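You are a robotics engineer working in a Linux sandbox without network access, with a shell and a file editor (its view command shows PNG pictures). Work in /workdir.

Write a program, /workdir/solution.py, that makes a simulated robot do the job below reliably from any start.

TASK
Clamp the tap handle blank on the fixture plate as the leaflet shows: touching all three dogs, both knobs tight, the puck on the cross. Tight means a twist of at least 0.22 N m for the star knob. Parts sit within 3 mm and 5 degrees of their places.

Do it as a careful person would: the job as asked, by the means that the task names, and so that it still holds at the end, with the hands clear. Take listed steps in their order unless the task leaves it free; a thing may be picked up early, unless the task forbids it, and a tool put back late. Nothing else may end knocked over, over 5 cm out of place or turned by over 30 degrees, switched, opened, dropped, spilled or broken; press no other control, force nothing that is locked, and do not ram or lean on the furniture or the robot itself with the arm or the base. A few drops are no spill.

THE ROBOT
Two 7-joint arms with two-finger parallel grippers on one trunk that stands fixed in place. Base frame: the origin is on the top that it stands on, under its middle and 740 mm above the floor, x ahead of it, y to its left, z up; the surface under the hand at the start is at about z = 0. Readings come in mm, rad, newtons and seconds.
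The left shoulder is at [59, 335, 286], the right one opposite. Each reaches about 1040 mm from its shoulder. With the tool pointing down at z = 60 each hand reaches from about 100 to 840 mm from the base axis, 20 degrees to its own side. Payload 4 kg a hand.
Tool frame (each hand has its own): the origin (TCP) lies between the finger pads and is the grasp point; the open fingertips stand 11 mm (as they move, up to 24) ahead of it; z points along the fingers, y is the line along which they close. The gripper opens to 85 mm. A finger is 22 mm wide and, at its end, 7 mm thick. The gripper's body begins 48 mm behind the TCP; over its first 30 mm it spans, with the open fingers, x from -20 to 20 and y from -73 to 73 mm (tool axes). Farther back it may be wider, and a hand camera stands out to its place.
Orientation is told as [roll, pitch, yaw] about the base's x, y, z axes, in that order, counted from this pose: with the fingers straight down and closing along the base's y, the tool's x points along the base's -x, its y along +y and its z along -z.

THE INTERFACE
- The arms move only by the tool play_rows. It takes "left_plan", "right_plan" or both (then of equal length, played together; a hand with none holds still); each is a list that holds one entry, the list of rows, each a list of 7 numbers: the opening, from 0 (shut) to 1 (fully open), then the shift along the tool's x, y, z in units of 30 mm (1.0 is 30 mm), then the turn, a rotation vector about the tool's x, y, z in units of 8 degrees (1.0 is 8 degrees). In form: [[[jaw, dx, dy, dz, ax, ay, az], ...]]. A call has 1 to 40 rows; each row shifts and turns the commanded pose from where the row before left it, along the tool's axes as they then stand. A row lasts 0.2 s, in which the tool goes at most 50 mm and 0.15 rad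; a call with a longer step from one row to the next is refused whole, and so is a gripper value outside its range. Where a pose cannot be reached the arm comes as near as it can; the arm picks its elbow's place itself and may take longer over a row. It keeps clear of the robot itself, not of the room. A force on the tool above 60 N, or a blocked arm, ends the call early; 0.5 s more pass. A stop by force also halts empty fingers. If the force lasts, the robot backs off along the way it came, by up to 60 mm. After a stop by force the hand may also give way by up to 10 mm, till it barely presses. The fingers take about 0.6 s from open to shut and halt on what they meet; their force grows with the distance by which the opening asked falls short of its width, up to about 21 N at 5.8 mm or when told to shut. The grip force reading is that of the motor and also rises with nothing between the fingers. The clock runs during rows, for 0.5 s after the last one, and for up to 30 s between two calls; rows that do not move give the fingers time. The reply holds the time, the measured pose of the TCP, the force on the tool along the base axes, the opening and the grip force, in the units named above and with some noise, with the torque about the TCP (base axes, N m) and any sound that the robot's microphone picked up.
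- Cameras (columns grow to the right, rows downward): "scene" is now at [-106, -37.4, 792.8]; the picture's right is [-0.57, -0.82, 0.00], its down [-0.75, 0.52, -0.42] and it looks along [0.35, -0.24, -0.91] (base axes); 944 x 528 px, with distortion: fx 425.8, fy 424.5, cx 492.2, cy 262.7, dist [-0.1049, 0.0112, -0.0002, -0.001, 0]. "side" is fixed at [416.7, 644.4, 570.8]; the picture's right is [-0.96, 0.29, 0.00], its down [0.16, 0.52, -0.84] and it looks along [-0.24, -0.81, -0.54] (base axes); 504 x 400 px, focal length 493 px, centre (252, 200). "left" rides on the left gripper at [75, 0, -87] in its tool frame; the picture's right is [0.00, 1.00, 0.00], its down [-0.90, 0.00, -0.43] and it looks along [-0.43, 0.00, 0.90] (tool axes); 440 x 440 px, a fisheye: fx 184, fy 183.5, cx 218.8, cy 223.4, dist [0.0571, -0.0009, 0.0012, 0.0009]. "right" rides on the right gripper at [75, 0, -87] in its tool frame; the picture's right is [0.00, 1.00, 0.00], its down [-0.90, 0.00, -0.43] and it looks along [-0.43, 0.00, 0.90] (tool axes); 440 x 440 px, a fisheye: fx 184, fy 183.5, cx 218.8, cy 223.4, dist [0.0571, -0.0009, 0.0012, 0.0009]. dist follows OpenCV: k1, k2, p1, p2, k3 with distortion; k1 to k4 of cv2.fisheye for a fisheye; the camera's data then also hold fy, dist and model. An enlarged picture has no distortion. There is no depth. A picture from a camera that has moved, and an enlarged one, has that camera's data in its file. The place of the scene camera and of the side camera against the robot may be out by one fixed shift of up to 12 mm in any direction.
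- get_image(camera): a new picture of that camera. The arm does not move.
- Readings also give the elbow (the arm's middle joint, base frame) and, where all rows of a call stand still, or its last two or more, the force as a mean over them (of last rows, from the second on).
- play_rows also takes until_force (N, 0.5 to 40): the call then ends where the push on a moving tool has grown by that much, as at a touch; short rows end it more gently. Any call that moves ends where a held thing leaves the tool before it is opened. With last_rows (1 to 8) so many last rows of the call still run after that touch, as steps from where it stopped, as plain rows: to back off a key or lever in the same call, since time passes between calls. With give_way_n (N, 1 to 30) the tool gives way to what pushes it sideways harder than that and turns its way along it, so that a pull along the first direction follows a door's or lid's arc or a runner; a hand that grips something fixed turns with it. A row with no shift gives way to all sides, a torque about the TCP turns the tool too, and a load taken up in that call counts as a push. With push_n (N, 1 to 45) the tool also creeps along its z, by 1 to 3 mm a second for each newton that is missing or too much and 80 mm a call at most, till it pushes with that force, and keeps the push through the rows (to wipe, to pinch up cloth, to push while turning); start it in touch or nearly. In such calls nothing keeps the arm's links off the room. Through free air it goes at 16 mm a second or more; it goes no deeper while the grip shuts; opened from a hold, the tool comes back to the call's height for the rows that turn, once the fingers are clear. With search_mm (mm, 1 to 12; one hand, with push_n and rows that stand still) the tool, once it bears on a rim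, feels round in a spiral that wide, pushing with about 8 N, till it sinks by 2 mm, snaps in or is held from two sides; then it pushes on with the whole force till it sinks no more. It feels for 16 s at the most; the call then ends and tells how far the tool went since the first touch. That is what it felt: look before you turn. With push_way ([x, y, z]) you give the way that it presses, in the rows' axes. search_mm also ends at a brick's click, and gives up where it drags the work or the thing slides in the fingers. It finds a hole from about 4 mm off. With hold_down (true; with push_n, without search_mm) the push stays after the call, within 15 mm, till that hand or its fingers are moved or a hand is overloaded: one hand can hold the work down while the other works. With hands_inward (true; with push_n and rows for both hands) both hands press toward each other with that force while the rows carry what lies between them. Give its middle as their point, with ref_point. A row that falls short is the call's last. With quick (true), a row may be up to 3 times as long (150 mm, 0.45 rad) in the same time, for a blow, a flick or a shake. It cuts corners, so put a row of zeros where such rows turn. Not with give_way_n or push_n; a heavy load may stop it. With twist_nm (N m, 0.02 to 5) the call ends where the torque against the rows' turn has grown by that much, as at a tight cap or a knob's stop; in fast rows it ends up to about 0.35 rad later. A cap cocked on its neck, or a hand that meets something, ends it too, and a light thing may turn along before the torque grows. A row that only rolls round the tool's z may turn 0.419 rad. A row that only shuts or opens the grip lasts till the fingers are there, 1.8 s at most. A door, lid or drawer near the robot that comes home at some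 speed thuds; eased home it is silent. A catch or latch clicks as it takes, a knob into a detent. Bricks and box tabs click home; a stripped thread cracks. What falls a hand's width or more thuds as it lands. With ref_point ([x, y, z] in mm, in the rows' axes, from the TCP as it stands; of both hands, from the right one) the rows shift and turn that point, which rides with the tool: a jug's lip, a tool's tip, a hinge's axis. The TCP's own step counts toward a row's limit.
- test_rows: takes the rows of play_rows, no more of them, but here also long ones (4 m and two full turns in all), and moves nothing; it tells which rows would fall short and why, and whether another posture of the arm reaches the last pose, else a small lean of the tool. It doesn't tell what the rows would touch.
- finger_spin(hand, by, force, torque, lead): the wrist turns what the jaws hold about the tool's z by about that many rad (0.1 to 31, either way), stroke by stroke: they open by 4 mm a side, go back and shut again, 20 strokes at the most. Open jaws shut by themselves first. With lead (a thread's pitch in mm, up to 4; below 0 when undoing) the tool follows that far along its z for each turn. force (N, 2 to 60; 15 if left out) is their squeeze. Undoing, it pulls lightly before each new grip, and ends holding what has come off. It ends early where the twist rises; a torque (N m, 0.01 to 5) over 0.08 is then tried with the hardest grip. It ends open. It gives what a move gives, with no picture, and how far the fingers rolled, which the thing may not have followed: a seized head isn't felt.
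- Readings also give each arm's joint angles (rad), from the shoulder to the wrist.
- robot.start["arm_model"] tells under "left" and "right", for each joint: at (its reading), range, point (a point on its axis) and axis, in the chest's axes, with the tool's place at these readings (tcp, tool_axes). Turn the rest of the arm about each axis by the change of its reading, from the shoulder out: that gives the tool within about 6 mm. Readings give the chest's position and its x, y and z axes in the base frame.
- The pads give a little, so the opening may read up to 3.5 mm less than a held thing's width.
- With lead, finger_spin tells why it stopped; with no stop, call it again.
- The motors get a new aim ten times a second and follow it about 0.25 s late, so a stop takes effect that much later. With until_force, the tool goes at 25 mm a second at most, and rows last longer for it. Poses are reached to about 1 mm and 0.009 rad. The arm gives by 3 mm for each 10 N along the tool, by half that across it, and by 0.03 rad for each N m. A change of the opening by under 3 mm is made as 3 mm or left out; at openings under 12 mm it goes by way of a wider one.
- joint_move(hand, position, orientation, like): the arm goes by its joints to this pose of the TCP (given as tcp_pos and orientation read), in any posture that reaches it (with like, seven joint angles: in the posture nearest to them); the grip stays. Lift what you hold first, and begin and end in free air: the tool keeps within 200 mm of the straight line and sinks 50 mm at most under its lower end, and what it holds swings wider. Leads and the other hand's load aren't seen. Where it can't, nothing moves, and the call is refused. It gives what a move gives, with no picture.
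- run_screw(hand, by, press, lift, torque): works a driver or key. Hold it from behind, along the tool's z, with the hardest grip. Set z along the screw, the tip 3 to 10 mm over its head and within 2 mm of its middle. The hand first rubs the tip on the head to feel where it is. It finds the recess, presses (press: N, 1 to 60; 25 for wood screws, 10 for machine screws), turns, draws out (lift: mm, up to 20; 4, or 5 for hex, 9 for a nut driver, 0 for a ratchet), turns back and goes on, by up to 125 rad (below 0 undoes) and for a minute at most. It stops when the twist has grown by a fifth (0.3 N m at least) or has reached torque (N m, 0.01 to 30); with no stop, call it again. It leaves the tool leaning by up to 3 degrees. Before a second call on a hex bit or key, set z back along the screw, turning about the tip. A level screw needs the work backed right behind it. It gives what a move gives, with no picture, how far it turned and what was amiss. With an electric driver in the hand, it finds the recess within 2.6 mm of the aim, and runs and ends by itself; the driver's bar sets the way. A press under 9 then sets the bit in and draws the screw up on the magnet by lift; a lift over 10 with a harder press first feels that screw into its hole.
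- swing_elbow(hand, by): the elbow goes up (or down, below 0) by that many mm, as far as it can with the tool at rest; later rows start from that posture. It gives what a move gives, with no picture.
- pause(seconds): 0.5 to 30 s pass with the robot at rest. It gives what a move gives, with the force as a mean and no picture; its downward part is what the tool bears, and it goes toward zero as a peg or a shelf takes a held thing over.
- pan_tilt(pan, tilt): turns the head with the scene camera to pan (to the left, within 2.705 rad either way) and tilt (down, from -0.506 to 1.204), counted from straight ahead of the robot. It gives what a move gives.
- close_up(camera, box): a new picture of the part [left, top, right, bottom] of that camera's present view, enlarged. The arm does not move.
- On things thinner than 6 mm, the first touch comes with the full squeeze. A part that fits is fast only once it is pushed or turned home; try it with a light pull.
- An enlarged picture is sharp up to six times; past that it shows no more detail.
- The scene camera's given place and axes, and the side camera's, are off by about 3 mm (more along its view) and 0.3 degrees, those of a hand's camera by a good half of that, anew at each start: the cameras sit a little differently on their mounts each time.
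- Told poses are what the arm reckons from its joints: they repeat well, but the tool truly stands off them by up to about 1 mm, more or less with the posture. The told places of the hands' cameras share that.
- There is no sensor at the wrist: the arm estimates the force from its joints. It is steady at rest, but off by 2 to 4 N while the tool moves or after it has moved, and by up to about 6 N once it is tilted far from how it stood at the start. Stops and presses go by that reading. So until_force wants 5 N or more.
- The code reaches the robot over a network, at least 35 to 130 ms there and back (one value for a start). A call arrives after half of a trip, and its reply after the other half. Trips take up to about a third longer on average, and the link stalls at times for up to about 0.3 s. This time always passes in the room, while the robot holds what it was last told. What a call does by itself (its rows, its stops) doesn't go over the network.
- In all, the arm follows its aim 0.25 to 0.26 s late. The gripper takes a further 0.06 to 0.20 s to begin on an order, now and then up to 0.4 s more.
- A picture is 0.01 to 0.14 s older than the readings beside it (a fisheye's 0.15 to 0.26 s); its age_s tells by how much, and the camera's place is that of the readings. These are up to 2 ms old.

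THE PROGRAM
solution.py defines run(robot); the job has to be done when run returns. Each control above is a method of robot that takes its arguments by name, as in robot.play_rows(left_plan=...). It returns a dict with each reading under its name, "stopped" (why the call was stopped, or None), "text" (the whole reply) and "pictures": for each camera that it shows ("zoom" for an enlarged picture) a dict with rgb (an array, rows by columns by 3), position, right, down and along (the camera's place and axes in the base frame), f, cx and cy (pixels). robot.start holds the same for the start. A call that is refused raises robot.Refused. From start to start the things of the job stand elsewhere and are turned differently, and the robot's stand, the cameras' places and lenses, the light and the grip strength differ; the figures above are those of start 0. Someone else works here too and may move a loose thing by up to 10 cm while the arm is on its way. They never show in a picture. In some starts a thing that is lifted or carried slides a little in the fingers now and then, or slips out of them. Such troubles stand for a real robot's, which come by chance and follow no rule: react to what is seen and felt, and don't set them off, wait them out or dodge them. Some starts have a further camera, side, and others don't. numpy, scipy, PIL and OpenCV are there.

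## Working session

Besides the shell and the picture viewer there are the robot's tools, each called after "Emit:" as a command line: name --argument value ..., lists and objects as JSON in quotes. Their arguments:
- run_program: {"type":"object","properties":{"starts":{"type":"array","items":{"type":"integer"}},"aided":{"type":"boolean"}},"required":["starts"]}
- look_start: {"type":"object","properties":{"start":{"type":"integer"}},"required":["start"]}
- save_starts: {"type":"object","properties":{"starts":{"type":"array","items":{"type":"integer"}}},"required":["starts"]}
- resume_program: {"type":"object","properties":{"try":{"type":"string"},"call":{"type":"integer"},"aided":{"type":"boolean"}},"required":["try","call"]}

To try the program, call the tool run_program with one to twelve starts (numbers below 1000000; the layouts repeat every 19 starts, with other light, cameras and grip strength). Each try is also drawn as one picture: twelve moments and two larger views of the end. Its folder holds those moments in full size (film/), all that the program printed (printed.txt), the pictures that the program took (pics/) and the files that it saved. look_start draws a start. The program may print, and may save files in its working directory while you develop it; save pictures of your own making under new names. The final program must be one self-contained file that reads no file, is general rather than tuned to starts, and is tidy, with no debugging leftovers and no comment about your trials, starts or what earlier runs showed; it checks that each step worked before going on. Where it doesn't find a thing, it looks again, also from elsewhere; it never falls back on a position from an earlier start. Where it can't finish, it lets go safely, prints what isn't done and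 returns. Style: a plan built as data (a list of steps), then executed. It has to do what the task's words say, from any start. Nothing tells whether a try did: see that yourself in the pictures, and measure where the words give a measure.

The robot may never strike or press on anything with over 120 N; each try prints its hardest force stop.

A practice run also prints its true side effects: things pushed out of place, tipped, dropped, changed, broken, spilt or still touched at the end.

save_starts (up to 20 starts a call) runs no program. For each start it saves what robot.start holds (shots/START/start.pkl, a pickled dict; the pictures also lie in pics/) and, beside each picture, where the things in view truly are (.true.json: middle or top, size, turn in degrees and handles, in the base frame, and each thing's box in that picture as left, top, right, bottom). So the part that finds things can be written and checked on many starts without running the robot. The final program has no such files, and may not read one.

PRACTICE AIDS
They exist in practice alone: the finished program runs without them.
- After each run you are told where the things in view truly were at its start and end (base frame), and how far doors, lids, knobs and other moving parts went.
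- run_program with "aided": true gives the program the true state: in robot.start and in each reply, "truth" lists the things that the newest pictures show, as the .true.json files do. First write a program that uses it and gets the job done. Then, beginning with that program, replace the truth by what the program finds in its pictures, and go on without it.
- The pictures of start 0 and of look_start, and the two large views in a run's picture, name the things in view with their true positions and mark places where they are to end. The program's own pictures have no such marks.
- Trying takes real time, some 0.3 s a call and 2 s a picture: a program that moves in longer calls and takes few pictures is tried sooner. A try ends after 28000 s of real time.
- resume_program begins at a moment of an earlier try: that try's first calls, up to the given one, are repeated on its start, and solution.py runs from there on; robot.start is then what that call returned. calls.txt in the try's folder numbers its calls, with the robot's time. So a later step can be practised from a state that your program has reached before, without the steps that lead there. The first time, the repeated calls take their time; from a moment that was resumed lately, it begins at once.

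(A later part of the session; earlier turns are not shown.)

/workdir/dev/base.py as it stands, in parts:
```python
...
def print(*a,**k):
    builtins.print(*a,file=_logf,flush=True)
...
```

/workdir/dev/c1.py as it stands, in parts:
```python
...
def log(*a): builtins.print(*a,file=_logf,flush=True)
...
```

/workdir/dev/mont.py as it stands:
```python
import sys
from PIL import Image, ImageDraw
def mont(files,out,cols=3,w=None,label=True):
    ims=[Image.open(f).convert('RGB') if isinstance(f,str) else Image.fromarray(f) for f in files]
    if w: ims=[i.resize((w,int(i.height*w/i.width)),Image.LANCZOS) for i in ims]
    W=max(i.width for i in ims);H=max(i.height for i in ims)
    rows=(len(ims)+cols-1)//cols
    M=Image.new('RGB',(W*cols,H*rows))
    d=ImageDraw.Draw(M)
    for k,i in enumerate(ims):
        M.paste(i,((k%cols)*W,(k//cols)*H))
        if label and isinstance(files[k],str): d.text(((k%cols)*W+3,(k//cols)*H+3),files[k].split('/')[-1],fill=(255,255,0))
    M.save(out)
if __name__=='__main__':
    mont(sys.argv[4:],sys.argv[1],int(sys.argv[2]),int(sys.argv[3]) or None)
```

```bash
cd /workdir; ls runs; cat runs/015*/log.txt; ls -l --time-style=full-iso runs/015*/ runs/016*/ | grep "log\|solution"
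```

```text
002_start0
003_start7
004_start0
005_start2
006_start16
007_start16
008_start16
009_start16
010_start16
011_start16
012_start16
013_start16
014_start19
015_start19
015_start21
7.2 7 left rows 33 [229.5, 625.0, 335.5] [-0.68  0.07  0.41  1.7  -0.03  1.38  0.05] canon [-1.05  0.08  0.    1.69 -0.    1.38  0.01] None
14.6 13 right rows 34 [229.9, -624.8, 334.8] [-0.8   0.07  0.27  1.7  -0.02  1.37  0.03] canon [-1.05  0.07  0.    1.69 -0.    1.37  0.  ] None
18.0 25 right rows 4 [251.9, -522.7, 323.6] [-0.65 -0.09  0.13  1.89  0.01  1.34 -0.27] canon [-0.79 -0.08  0.    1.89  0.    1.34 -0.26] None
['plate', 'dog', 'dog', 'dog', 'strip', 'blank', 'puck', 'post', 'bar', 'post', 'bar', 'knob', 'knob', 'leaflet', 'board', 'rack'] (array([ -18.73, -747.52]), array([533.06, 308.  ]))
19.9 28 right rows 6 [320.6, -491.3, 167.2] [-0.52  0.2   0.04  2.15 -0.01  0.8  -0.47] canon [-0.56  0.21  0.    2.15 -0.    0.8  -0.49] None
21.8 31 right rows 6 [240.5, -553.6, 166.7] [-0.7   0.16  0.23  2.21 -0.06  0.77 -0.6 ] canon [-0.9   0.16  0.    2.21 -0.01  0.77 -0.67] None
22.9 33 right rows 2 [242.2, -570.2, 160.1] [-0.76  0.2   0.19  2.19 -0.04  0.76 -0.59] canon [-0.92  0.2   0.    2.18  0.01  0.76 -0.66] None
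24.5 35 right rows 5 [327.5, -545.6, 158.9] [-0.65  0.29  0.04  2.06 -0.01  0.8  -0.35] canon [-0.67  0.29  0.    2.06  0.01  0.79 -0.37] None
26.2 38 right rows 5 [345.4, -437.0, 122.2] [-0.47  0.3  -0.12  2.23  0.05  0.61 -0.22] canon [-0.36  0.29  0.    2.23 -0.01  0.61 -0.16] None
27.9 40 right rows 5 [298.7, -554.2, 121.0] [-0.81  0.34 -0.07  2.15  0.04  0.65  0.2 ] canon [-0.76  0.34  0.    2.16 -0.    0.65  0.24] None
31.4 45 right rows 14 [306.3, -510.1, 121.1] [-1.04  0.35 -0.51  2.22  0.29  0.64  1.37] canon [-0.63  0.3   0.    2.23  0.01  0.61  1.67] None
34.0 48 right rows 10 [241.4, -568.4, 121.0] [-1.09  0.3  -0.21  2.24  0.1   0.61  0.81] canon [-0.92  0.29  0.    2.24 -0.01  0.61  0.92] None
37.9 52 right rows 16 [228.9, -81.9, 130.8] [ 0.71  0.29 -0.32  2.22  0.15  0.65 -1.57] canon [ 0.97  0.27 -0.    2.23  0.    0.64 -1.41] None
40.8 57 right rows 11 [249.8, -101.0, 131.3] [ 0.35  0.34 -0.65  2.21  0.32  0.68 -0.43] canon [ 0.88  0.26 -0.    2.23 -0.    0.65 -0.08] None
43.7 61 right rows 11 [309.6, -158.3, 131.3] [-0.16  0.46 -0.99  2.2   0.56  0.76  0.79] canon [ 0.6   0.27 -0.    2.22 -0.    0.65  1.41] None
49.4 68 right rows 25 [229.4, -623.8, 337.0] [-1.1   0.07 -0.06  1.69  0.    1.38  0.  ] canon [-1.05  0.07  0.    1.69 -0.    1.38  0.  ] None
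52.6 72 left rows 13 [226.5, 314.5, 321.3] [-0.11 -0.35 -0.12  2.08 -0.04  1.41  0.52] canon [ 0.1  -0.35 -0.    2.08  0.    1.41  0.41] None
55.5 76 left rows 11 [355.5, 232.2, 116.8] [ 0.09  0.34 -0.27  2.21  0.15  0.61  1.1 ] canon [ 0.32  0.32 -0.    2.21 -0.01  0.61  1.26] None
58.8 81 left rows 13 [296.4, 122.7, 117.0] [ 0.16  0.43 -0.72  2.19  0.46  0.68  1.94] canon [ 0.72  0.33 -0.    2.21  0.    0.61  2.41] None
61.3 84 left rows 9 [424.4, 174.7, 121.0] [ 0.1   0.5  -0.41  1.94  0.28  0.76  1.43] canon [ 0.4   0.46 -0.    1.95 -0.    0.74  1.7 ] None
62.8 87 left rows 4 [322.7, 145.7, 120.6] [ 0.26  0.37 -0.45  2.17  0.27  0.65  1.21] canon [ 0.62  0.33 -0.    2.19  0.01  0.63  1.47] None
64.7 90 left rows 6 [374.4, 238.9, 121.6] [ 0.04  0.36 -0.29  2.15  0.16  0.66  1.12] canon [ 0.28  0.34 -0.    2.16 -0.01  0.65  1.29] None
66.5 93 left rows 6 [356.9, 129.0, 121.9] [ 0.28  0.43 -0.41  2.06  0.27  0.7   1.23] canon [ 0.6   0.39 -0.    2.07  0.01  0.68  1.49] None
68.4 97 left rows 6 [353.5, 245.1, 129.0] [ 0.03  0.3  -0.29  2.21  0.13  0.65  1.16] canon [ 0.28  0.28 -0.    2.22 -0.01  0.64  1.3 ] None
70.3 99 left rows 6 [449.7, 212.7, 127.6] [ 0.19  0.47 -0.13  1.9   0.09  0.78  0.67] canon [ 0.29  0.46 -0.    1.9   0.    0.78  0.75] None
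72.2 102 left rows 6 [375.3, 134.5, 121.5] [ 0.33  0.43 -0.3   2.02  0.18  0.71  0.84] canon [ 0.55  0.41 -0.    2.03 -0.01  0.7   1.02] None
73.8 106 left rows 5 [318.8, 70.8, 121.4] [ 0.46  0.45 -0.44  2.03  0.29  0.73  1.01] canon [ 0.79  0.41 -0.    2.04  0.01  0.7   1.3 ] None
75.1 108 left rows 3 [362.5, 77.7, 109.5] [ 0.4   0.51 -0.4   1.96  0.29  0.72  1.12] canon [ 0.69  0.47 -0.    1.97 -0.    0.69  1.4 ] None
76.6 110 left rows 4 [253.6, 78.6, 110.3] [ 0.57  0.39 -0.43  2.2   0.28  0.6   0.9 ] canon [ 0.91  0.34 -0.    2.21 -0.    0.58  1.19] None
77.7 112 left rows 2 [267.6, 90.5, 128.7] [ 0.49  0.35 -0.45  2.17  0.24  0.68  0.97] canon [ 0.86  0.3  -0.    2.18  0.01  0.66  1.22] None
80.3 118 left rows 10 [302.3, 139.1, 129.1] [ 0.07  0.39 -0.75  2.19  0.41  0.7   2.04] canon [ 0.67  0.29 -0.    2.21 -0.    0.65  2.48] None
82.2 122 left rows 6 [268.7, 91.1, 134.0] [ 0.36  0.36 -0.62  2.16  0.32  0.71  1.44] canon [ 0.85  0.29 -0.    2.17 -0.01  0.68  1.78] None
83.7 126 left rows 4 [241.8, -11.0, 133.7] [ 0.65  0.49 -0.58  1.95  0.37  0.81  1.18] canon [ 1.08  0.41 -0.    1.97  0.    0.76  1.54] None
85.4 129 left rows 5 [363.5, -93.1, 130.3] [ 0.68  0.73 -0.47  1.48  0.36  1.03  1.19] canon [ 0.95  0.67 -0.    1.49  0.    0.99  1.46] None
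88.3 135 left rows 11 [271.2, -43.6, 129.4] [ 0.94  0.51 -0.17  1.83  0.11  0.81  0.04] canon [ 1.06  0.5  -0.    1.84 -0.    0.81  0.14] None
91.1 139 left rows 11 [223.3, -115.1, 129.9] [ 1.32  0.58  0.15  1.68 -0.11  0.89 -1.15] canon [ 1.22  0.58 -0.    1.68 -0.    0.88 -1.24] None
7.6 6 left rows 35 [230.0, 624.9, 335.1] [-1.17  0.08 -0.13  1.68  0.01  1.38 -0.01] canon [-1.05  0.08  0.    1.69 -0.    1.38 -0.  ] None
15.3 14 right rows 35 [229.7, -625.5, 335.6] [-0.66  0.07  0.43  1.7  -0.03  1.38  0.05] canon [-1.05  0.07  0.    1.69 -0.01  1.38  0.01] None
18.9 26 right rows 5 [193.7, -506.0, 322.6] [-0.57 -0.22  0.27  2.    0.07  1.36 -0.23] canon [-0.92 -0.21  0.    1.99  0.    1.36 -0.13] None
['plate', 'dog', 'dog', 'dog', 'strip', 'blank', 'puck', 'post', 'bar', 'post', 'bar', 'knob', 'knob', 'leaflet', 'board', 'rack'] (array([ -13.15, -681.43]), array([550.07, 399.58]))
21.1 30 right rows 7 [312.4, -446.8, 167.5] [-0.38  0.14  0.07  2.23 -0.01  0.77 -0.59] canon [-0.43  0.14  0.    2.23 -0.    0.77 -0.61] None
22.8 32 right rows 5 [356.6, -357.5, 167.7] [-0.19  0.19 -0.11  2.17  0.04  0.79 -0.46] canon [-0.09  0.18  0.    2.17  0.01  0.79 -0.44] None
24.1 35 right rows 3 [369.1, -341.4, 121.2] [-0.14  0.31 -0.11  2.22  0.05  0.61 -0.53] canon [-0.04  0.3   0.    2.22 -0.01  0.61 -0.47] None
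26.1 38 right rows 6 [342.1, -412.6, 121.2] [-0.25  0.28  0.05  2.26 -0.03  0.6  -0.73] canon [-0.29  0.28  0.    2.26 -0.01  0.6  -0.76] None
27.6 40 right rows 4 [366.5, -309.8, 120.7] [ 0.08  0.3   0.02  2.22 -0.01  0.61 -1.1 ] canon [ 0.07  0.3  -0.    2.22  0.    0.61 -1.11] None
30.3 44 right rows 10 [347.1, -397.4, 121.1] [ 0.01  0.28  0.29  2.27 -0.14  0.6  -1.71] canon [-0.23  0.28  0.    2.26 -0.    0.6  -1.87] None
31.6 46 right rows 3 [353.4, -412.1, 158.9] [-0.    0.21  0.32  2.18 -0.1   0.76 -1.71] canon [-0.27  0.21  0.    2.17 -0.    0.76 -1.83] None
33.5 49 right rows 5 [386.9, -534.8, 159.2] [-0.28  0.38  0.37  1.94 -0.17  0.86 -1.36] canon [-0.56  0.37  0.    1.93  0.01  0.84 -1.54] None
37.4 53 right rows 16 [199.2, -50.6, 130.7] [ 0.86  0.31 -0.3   2.19  0.15  0.66 -1.53] canon [ 1.11  0.29 -0.    2.2   0.01  0.65 -1.37] None
40.3 58 right rows 11 [177.8, -51.3, 131.5] [ 0.67  0.34 -0.61  2.21  0.31  0.68 -0.54] canon [ 1.17  0.27 -0.    2.22 -0.    0.65 -0.21] None
43.3 62 right rows 11 [263.5, -102.7, 130.6] [ 0.1   0.46 -0.97  2.19  0.56  0.76  0.74] canon [ 0.84  0.28 -0.    2.22  0.    0.65  1.35] None
49.2 69 right rows 26 [228.8, -623.7, 336.7] [-1.01  0.07  0.05  1.69 -0.    1.38  0.01] canon [-1.05  0.07  0.    1.69  0.    1.38  0.  ] None
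53.4 74 left rows 18 [251.7, 341.9, 321.8] [-0.74 -0.32 -0.44  2.03 -0.13  1.4   1.39] canon [-0.06 -0.28  0.    2.04  0.    1.38  1.11] None
56.1 78 left rows 10 [368.0, 319.4, 129.5] [-0.42  0.34 -0.56  2.19  0.28  0.67  1.76] canon [ 0.03  0.29 -0.    2.21 -0.    0.65  2.07] None
57.8 82 left rows 5 [348.9, 175.4, 128.9] [-0.05  0.42 -0.7   2.13  0.4   0.73  1.71] canon [ 0.49  0.32 -0.    2.15 -0.    0.67  2.13] None
59.2 84 left rows 3 [390.0, 184.4, 134.9] [-0.1   0.47 -0.69  2.02  0.41  0.79  1.79] canon [ 0.41  0.37 -0.    2.04 -0.    0.74  2.21] None
61.1 87 left rows 6 [299.8, 118.6, 133.2] [ 0.07  0.43 -0.85  2.15  0.49  0.76  1.9 ] canon [ 0.72  0.3  -0.    2.17  0.    0.67  2.41] None
63.8 92 left rows 10 [359.9, 169.6, 129.7] [ 0.06  0.4  -0.55  2.1   0.31  0.71  1.28] canon [ 0.49  0.34 -0.    2.12 -0.    0.68  1.61] None
65.7 95 left rows 6 [287.4, 114.1, 128.7] [ 0.21  0.39 -0.71  2.17  0.4   0.71  1.43] canon [ 0.77  0.3  -0.    2.19  0.01  0.66  1.84] None
68.5 98 left rows 10 [376.4, 180.8, 109.6] [ 0.14  0.43 -0.38  2.1   0.25  0.65  0.88] canon [ 0.44  0.4  -0.    2.11 -0.01  0.63  1.14] None
70.4 101 left rows 6 [311.9, 142.4, 109.9] [ 0.21  0.4  -0.54  2.2   0.35  0.62  1.09] canon [ 0.64  0.34 -0.    2.22 -0.    0.58  1.46] None
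72.3 104 left rows 6 [283.5, 119.6, 121.7] [ 0.21  0.39 -0.69  2.2   0.4   0.67  1.44] canon [ 0.76  0.3  -0.    2.22  0.    0.62  1.86] None
75.0 108 left rows 10 [342.4, 139.4, 121.7] [ 0.3   0.39 -0.38  2.11  0.23  0.67  0.74] canon [ 0.59  0.36 -0.    2.12  0.    0.66  0.97] None
76.8 111 left rows 5 [363.4, 269.1, 128.6] [-0.12  0.32 -0.38  2.2   0.18  0.65  1.18] canon [ 0.19  0.29 -0.    2.21 -0.01  0.64  1.38] None
79.5 116 left rows 10 [344.5, 137.8, 128.7] [ 0.09  0.44 -0.66  2.08  0.39  0.75  1.61] canon [ 0.59  0.35 -0.    2.1   0.    0.7   2.02] None
83.0 122 left rows 14 [380.5, 328.4, 121.0] [-0.18  0.34 -0.22  2.18  0.12  0.63  0.92] canon [ 0.    0.33 -0.    2.19 -0.    0.63  1.05] None
84.9 126 left rows 6 [363.5, 239.2, 121.6] [-0.01  0.35 -0.38  2.19  0.22  0.64  1.05] canon [ 0.29  0.32 -0.    2.2   0.01  0.62  1.27] None
TROUBLE the left camera finds no place to look from post [ 90. 264.  18.]
TROUBLE the left camera finds no place to look from post [ 90. 264.  18.]
87.2 130 left rows 8 [306.7, 0.2, 130.4] [ 0.51  0.55 -0.59  1.87  0.39  0.84  1.14] canon [ 0.93  0.47 -0.    1.89 -0.    0.79  1.52] None
90.2 134 left rows 11 [245.4, 0.1, 130.1] [ 0.85  0.43 -0.27  1.99  0.16  0.75 -0.  ] canon [ 1.06  0.41 -0.    2.   -0.    0.74  0.16] None
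93.1 140 left rows 11 [197.1, -70.4, 130.6] [ 1.27  0.49  0.05  1.85 -0.03  0.81 -1.22] canon [ 1.24  0.49 -0.    1.85  0.    0.81 -1.25] None
-rw-r--r-- 1 agent agent 30784536 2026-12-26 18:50:56.703012463 +0000 log.pkl
-rw-r--r-- 1 agent agent     5165 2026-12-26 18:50:54.395012379 +0000 log.txt
-rw-r--r-- 1 agent agent    27135 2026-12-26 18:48:33.394139713 +0000 solution.py
-rw-r--r-- 1 agent agent 29621420 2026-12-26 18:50:56.719012463 +0000 log.pkl
-rw-r--r-- 1 agent agent     5031 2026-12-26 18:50:55.031012402 +0000 log.txt
-rw-r--r-- 1 agent agent    27135 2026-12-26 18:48:33.843048636 +0000 solution.pyls: cannot access 'runs/016*/': No such file or directory
```

```bash
cd /workdir; python3 - <<'E'
import pickle,sys,numpy as np
sys.path.insert(0,'dev')
from mont import mont
d=pickle.load(open('runs/015_start21/log.pkl','rb'))
for r in d['log']: print(r['cam'],r['tag'],r['pic']['rgb'].shape,round(r['pic']['f']),round(r['pic']['cx'],1),round(r['pic']['cy'],1),np.round(r['pic']['along'],2),np.round(r['carrier'][:3,2],2),r['pic'].get('age_s'))
mont([r['pic']['rgb'] for r in d['log'] if r['cam']=='scene'],'/tmp/a.png',2,944)
mont([r['pic']['rgb'] for r in d['log'] if r['cam']!='scene'],'/tmp/b.png',6,320)
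E
```

```text
scene raw (528, 944, 3) 436 492.2 262.7 [ 0.36 -0.04 -0.93] [ 0.36 -0.04 -0.93] 0.029
scene wide (523, 944, 3) 553 429.6 349.8 [ 0.36 -0.04 -0.93] [ 0.36 -0.04 -0.93] 0.048
scene tile (523, 944, 3) 1332 868.1 181.0 [ 0.36 -0.04 -0.93] [ 0.36 -0.04 -0.93] 0.025
scene tile (523, 944, 3) 1361 100.3 250.4 [ 0.36 -0.04 -0.93] [ 0.36 -0.04 -0.93] 0.034
scene tile (523, 944, 3) 1468 904.7 545.6 [ 0.36 -0.04 -0.93] [ 0.36 -0.04 -0.93] 0.031
scene tile (523, 944, 3) 1495 139.7 614.9 [ 0.36 -0.04 -0.93] [ 0.36 -0.04 -0.93] 0.05
right high (440, 440, 3) 170 363.8 363.8 [-0.22  0.37 -0.9 ] [-0.22  0.37 -0.9 ] 0.194
right blank (440, 440, 3) 274 219.3 289.9 [-0.22  0.38 -0.9 ] [-0.22  0.37 -0.9 ] 0.195
right blank (440, 440, 3) 161 94.7 345.0 [-0.38  0.21 -0.9 ] [-0.38  0.21 -0.9 ] 0.221
right bar (440, 440, 3) 481 128.8 334.4 [-0.37  0.22 -0.9 ] [-0.37  0.22 -0.9 ] 0.194
right bar (440, 440, 3) 532 375.0 219.5 [-0.21  0.38 -0.9 ] [-0.21  0.38 -0.9 ] 0.209
right bar (440, 440, 3) 432 -110.6 258.3 [-0.22  0.37 -0.9 ] [-0.22  0.37 -0.9 ] 0.216
right bar (440, 440, 3) 429 -31.3 323.5 [ 0.22  0.37 -0.9 ] [ 0.22  0.37 -0.9 ] 0.206
right strip (440, 440, 3) 103 219.8 219.8 [ 0.22  0.37 -0.9 ] [ 0.22  0.37 -0.9 ] 0.199
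right strip (440, 440, 3) 168 79.2 360.5 [ 0.21  0.37 -0.9 ] [ 0.21  0.37 -0.9 ] 0.198
right calib (440, 440, 3) 258 122.3 327.2 [-0.41  0.11 -0.9 ] [-0.41  0.11 -0.9 ] 0.208
right calib (440, 440, 3) 302 95.6 229.2 [-0.25 -0.35 -0.9 ] [-0.25 -0.35 -0.9 ] 0.221
right calib (440, 440, 3) 268 299.2 317.0 [ 0.25 -0.35 -0.9 ] [ 0.25 -0.35 -0.9 ] 0.2
left high (440, 440, 3) 103 219.8 219.8 [-0.21  0.37 -0.9 ] [-0.21  0.37 -0.9 ] 0.193
left dog (440, 440, 3) 511 11.4 507.9 [ 0.22  0.37 -0.9 ] [ 0.22  0.37 -0.9 ] 0.196
left dog (440, 440, 3) 613 -210.6 265.9 [ 0.37  0.22 -0.9 ] [ 0.37  0.22 -0.9 ] 0.179
left post (440, 440, 3) 360 126.9 589.1 [ 0.37  0.22 -0.9 ] [ 0.37  0.22 -0.9 ] 0.182
left post (440, 440, 3) 665 103.1 368.5 [ 0.43  0.   -0.9 ] [ 0.43  0.   -0.9 ] 0.174
left dog (440, 440, 3) 414 52.8 560.9 [ 0.22  0.37 -0.9 ] [ 0.22  0.37 -0.9 ] 0.187
left dog (440, 440, 3) 697 221.0 339.5 [ 0.37  0.23 -0.9 ] [ 0.37  0.23 -0.9 ] 0.182
left puck (440, 440, 3) 506 9.0 510.3 [-0.    0.43 -0.9 ] [-0.    0.43 -0.9 ] 0.182
left puck (440, 440, 3) 675 333.7 363.5 [ 0.22  0.37 -0.9 ] [ 0.22  0.37 -0.9 ] 0.198
left knob (440, 440, 3) 610 26.9 441.0 [ 0.37  0.22 -0.9 ] [ 0.37  0.22 -0.9 ] 0.169
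left knob (440, 440, 3) 613 -210.6 268.1 [-0.    0.43 -0.9 ] [-0.    0.43 -0.9 ] 0.193
left dog (440, 440, 3) 611 -98.1 346.1 [ 0.    0.43 -0.9 ] [ 0.    0.43 -0.9 ] 0.195
left dog (440, 440, 3) 613 -210.6 268.1 [ 0.37  0.22 -0.9 ] [ 0.37  0.22 -0.9 ] 0.198
left knob (440, 440, 3) 610 24.9 437.4 [-0.21  0.37 -0.9 ] [-0.22  0.37 -0.9 ] 0.176
left knob (440, 440, 3) 796 221.4 172.2 [ 0.    0.43 -0.9 ] [ 0.    0.43 -0.9 ] 0.191
left calib (440, 440, 3) 103 219.8 219.8 [ 0.33  0.28 -0.9 ] [ 0.33  0.28 -0.9 ] 0.169
left calib (440, 440, 3) 168 79.0 360.6 [-0.15  0.4  -0.9 ] [-0.15  0.4  -0.9 ] 0.182
left calib (440, 440, 3) 277 150.8 307.2 [-0.43 -0.   -0.9 ] [-0.43 -0.   -0.9 ] 0.194
```

View /tmp/a.png

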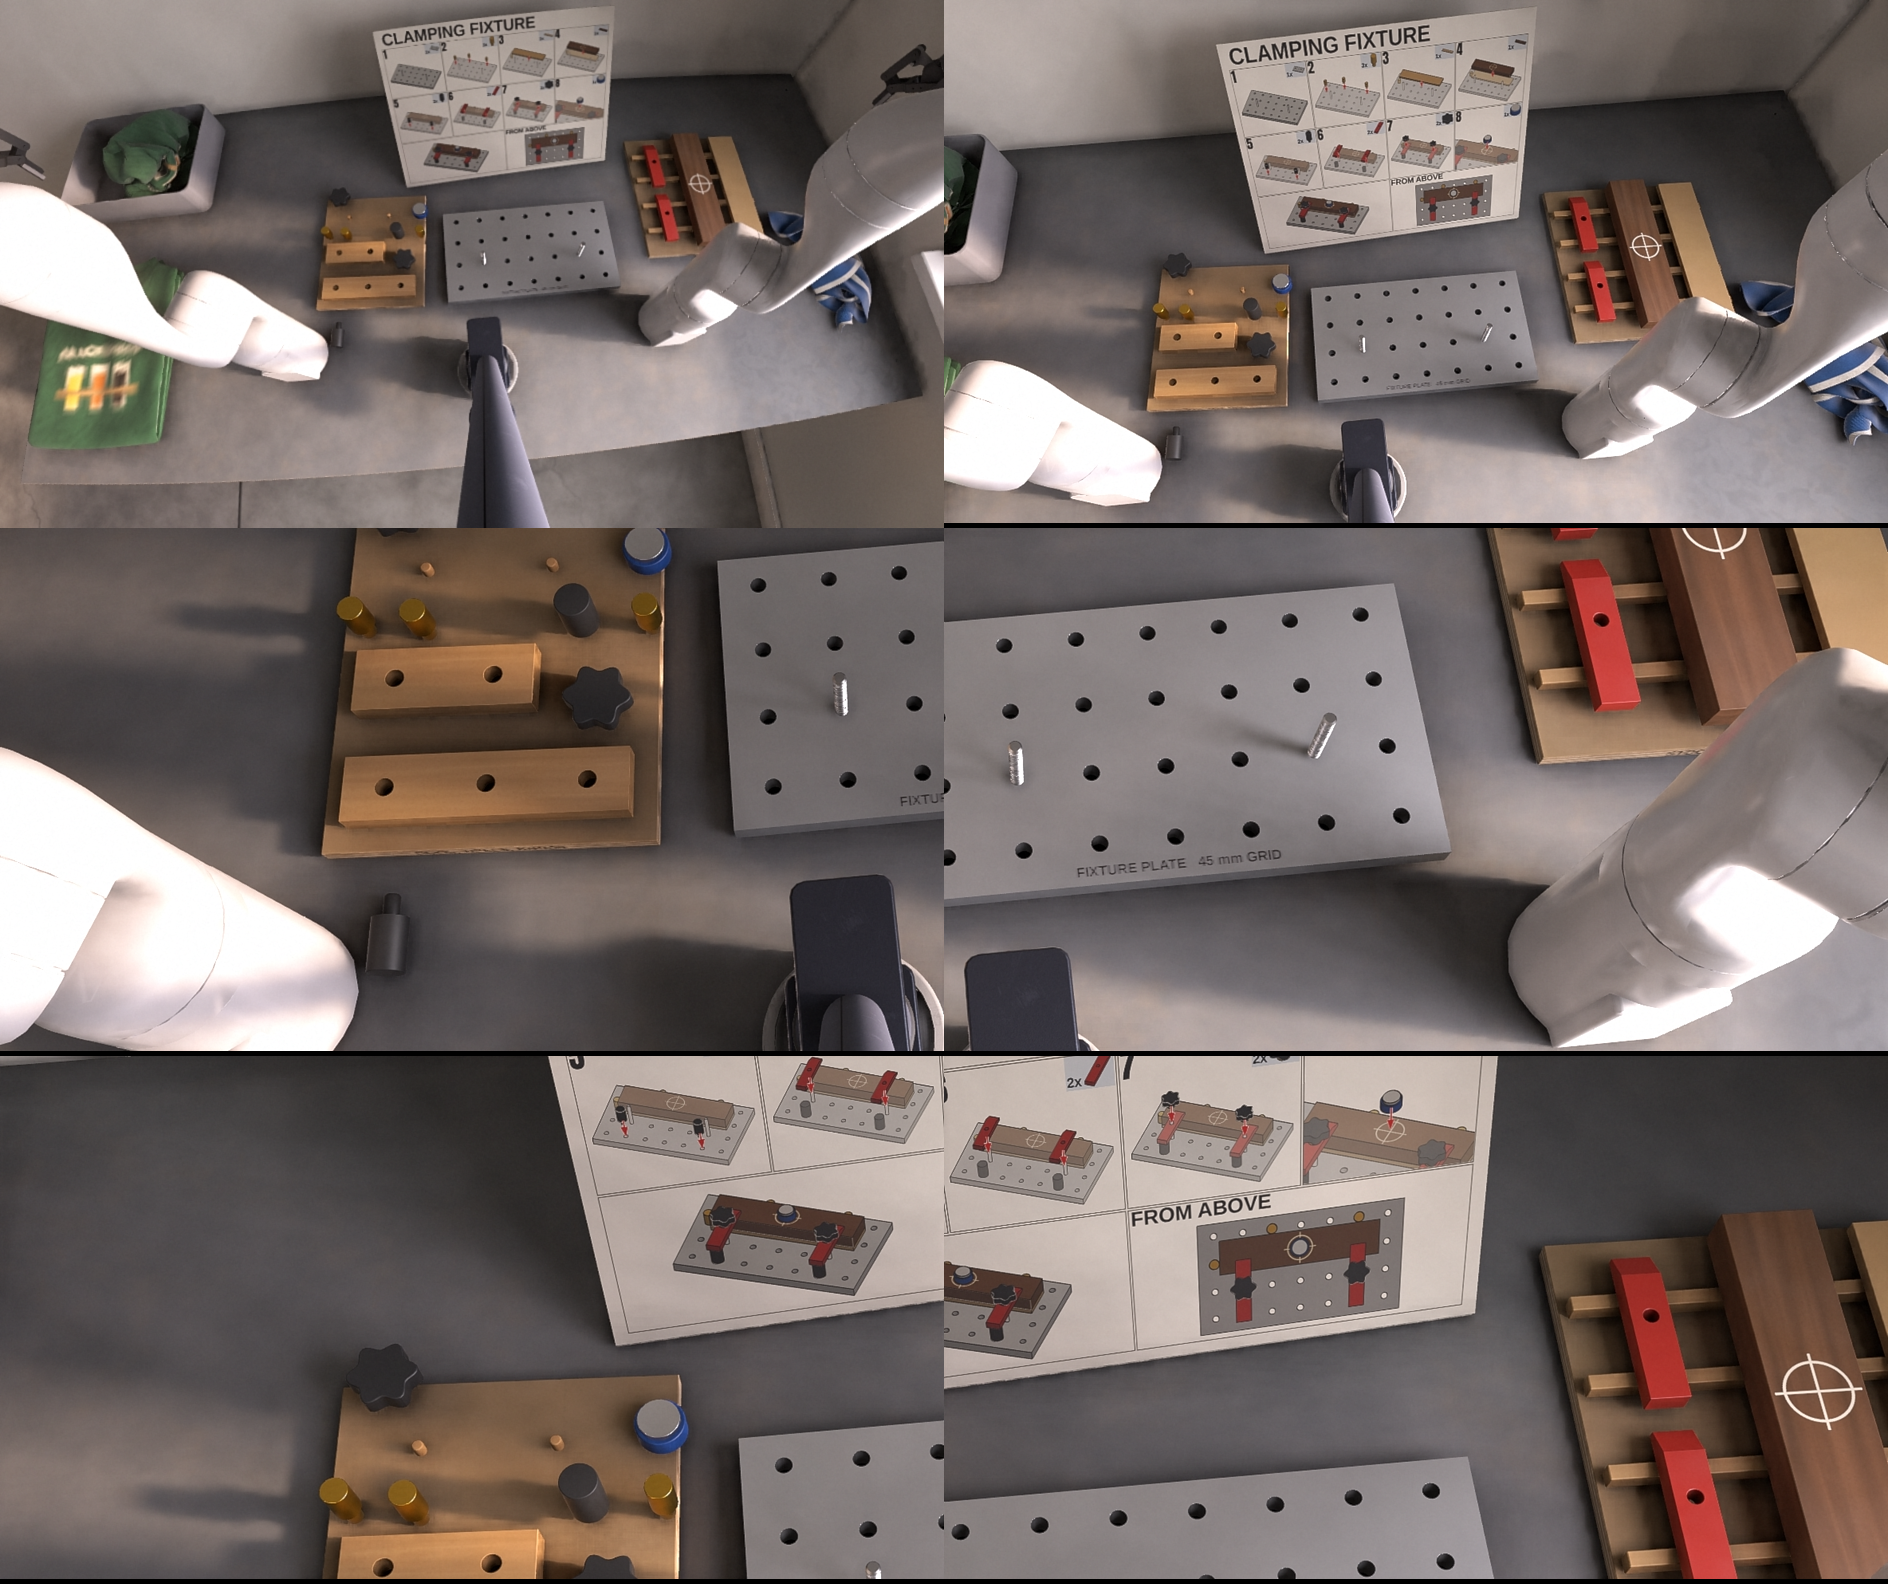

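View /tmp/b.png

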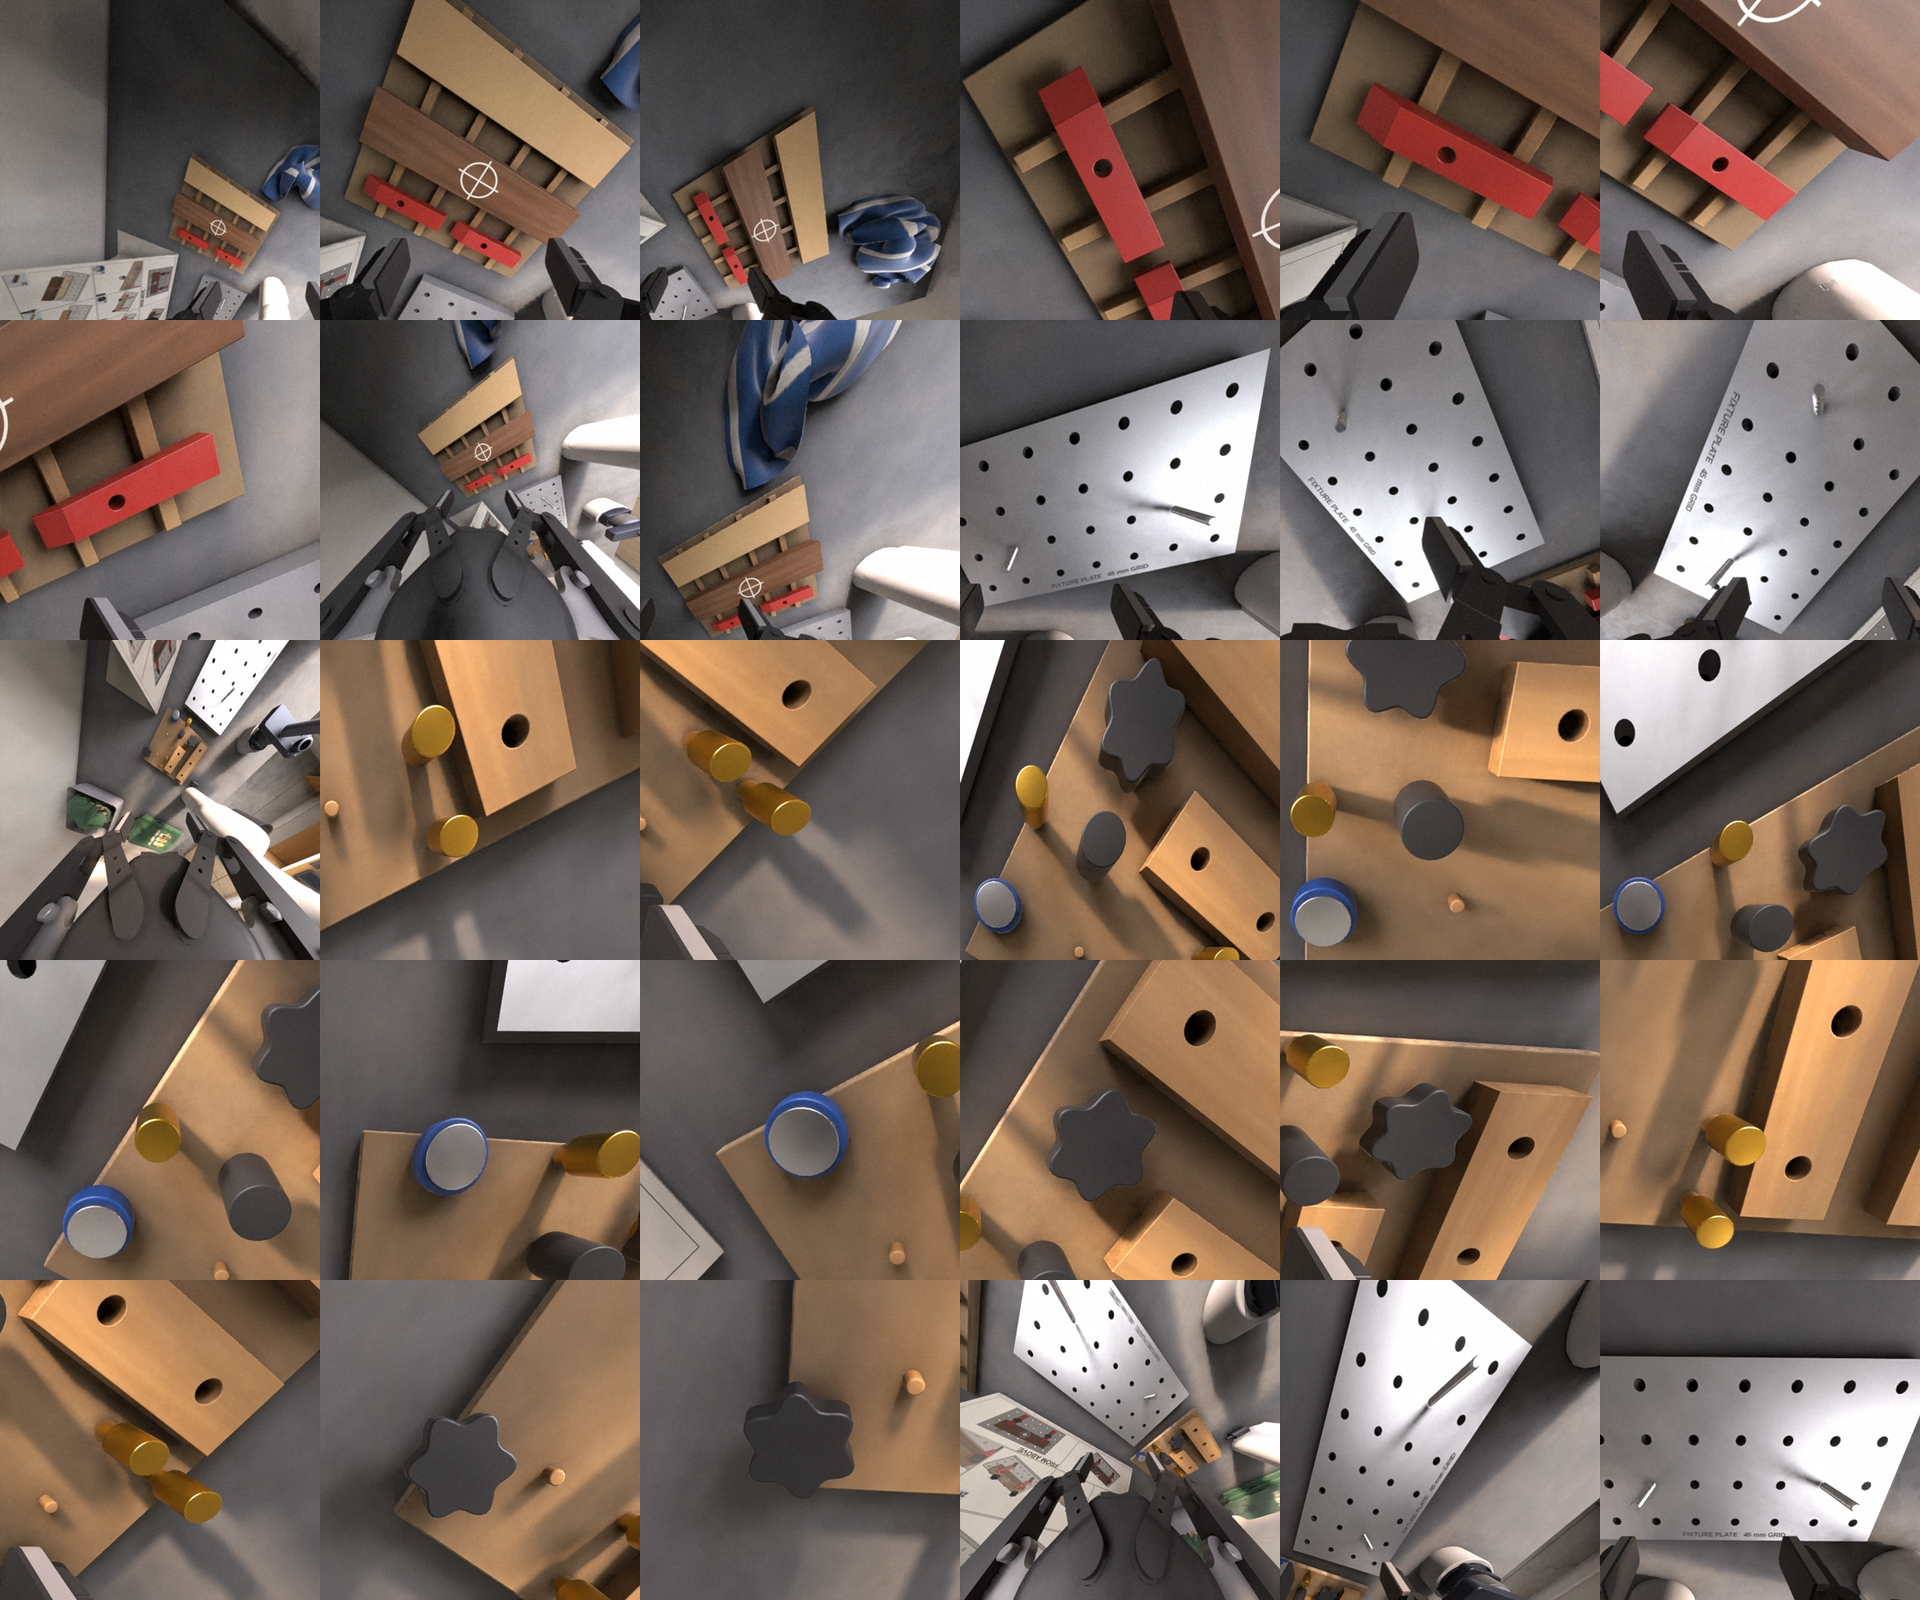

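```bash
cd /workdir; cat > solution.py <<'E'
import time
def run(robot):
    for cam,box in (('scene',[300,100,600,400]),('scene',[300,100,450,400]),('scene',[300,100,400,200]),('scene',[0,0,944,528]),('left',[100,100,300,200]),('left',[100,100,340,340]),('left',[200,200,240,240]),('left',[60,60,380,380])):
        t=time.time()
        r=robot.close_up(camera=cam,box=box); p=r['pictures']['zoom']
        print(cam,box,p['rgb'].shape,p['f'],p['cx'],p['cy'],p.get('fy'),round(time.time()-t,1))
    print(r['text'])
E
```

```text
(no output)
```

Emit:
run_program --starts '[21]' --aided true

```text
start 21: the program ran to its end; ended at 1 s after 8 calls; force stops 0; side effects: none; picture: runs/016_start21/film.png
truly, at the start (base frame, mm): fixture plate middle [220.0, -100.0, 35.0], turned -90.0 degrees; brass stop dog middle [284.0, 282.0, 30.0], turned 72.0 degrees; brass stop dog middle [279.0, 244.0, 30.0], turned 173.0 degrees; brass stop dog middle [269.0, 104.0, 30.0], turned -154.0 degrees; fiberboard spoil strip middle [315.0, -543.0, 26.0], turned -2.0 degrees; walnut tap handle blank middle [317.0, -456.0, 34.0], turned -2.0 degrees; touch-off puck middle [322.0, 105.0, 20.0], turned -11.0 degrees; heel post middle [90.0, 264.0, 11.0], turned -93.0 degrees; clamp bar middle [260.0, -376.0, 28.0], turned -92.0 degrees; heel post middle [271.0, 146.0, 35.0], turned -169.0 degrees; clamp bar middle [380.0, -379.0, 28.0], turned -92.0 degrees; star knob middle [364.0, 263.0, 24.0], turned -146.0 degrees; star knob middle [218.0, 136.0, 24.0], turned 83.0 degrees; fixture leaflet middle [497.0, -71.0, 133.0], turned -86.0 degrees; pin board middle [250.0, 200.0, 14.0], turned -93.0 degrees
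truly, at the end (base frame, mm): fixture plate middle [220.0, -100.0, 35.0], turned -90.0 degrees; brass stop dog middle [284.0, 282.0, 30.0], turned 72.0 degrees; brass stop dog middle [279.0, 244.0, 30.0], turned 173.0 degrees; brass stop dog middle [269.0, 104.0, 30.0], turned -154.0 degrees; fiberboard spoil strip middle [315.0, -543.0, 26.0], turned -2.0 degrees; walnut tap handle blank middle [317.0, -456.0, 34.0], turned -2.0 degrees; touch-off puck middle [322.0, 105.0, 20.0], turned -11.0 degrees; heel post middle [90.0, 264.0, 11.0], turned -93.0 degrees; clamp bar middle [260.0, -376.0, 28.0], turned -92.0 degrees; heel post middle [271.0, 146.0, 35.0], turned -169.0 degrees; clamp bar middle [380.0, -379.0, 28.0], turned -92.0 degrees; star knob middle [364.0, 263.0, 24.0], turned -146.0 degrees; star knob middle [218.0, 136.0, 24.0], turned 83.0 degrees; fixture leaflet middle [497.0, -71.0, 133.0], turned -86.0 degrees; pin board middle [250.0, 200.0, 14.0], turned -93.0 degrees
scene [300, 100, 600, 400] (523, 944, 3) 733.1 546.5 284.1 None 2.6
scene [300, 100, 450, 400] (523, 944, 3) 733.1 674.7 284.1 None 1.7
scene [300, 100, 400, 200] (523, 944, 3) 2156.8 1193.4 835.9 None 1.6
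scene [0, 0, 944, 528] (523, 944, 3) 349.5 485.5 259.6 None 1.8
left [100, 100, 300, 200] (440, 440, 3) 314.9 269.7 380.6 None 0.9
left [100, 100, 340, 340] (440, 440, 3) 253.2 216.9 228.1 None 1.0
left [200, 200, 240, 240] (440, 440, 3) 1641.4 208.6 251.0 None 1.0
left [60, 60, 380, 380] (440, 440, 3) 102.6 219.8 219.8 None 1.4
0.56 times; it has an f, cx and cy of its own
```

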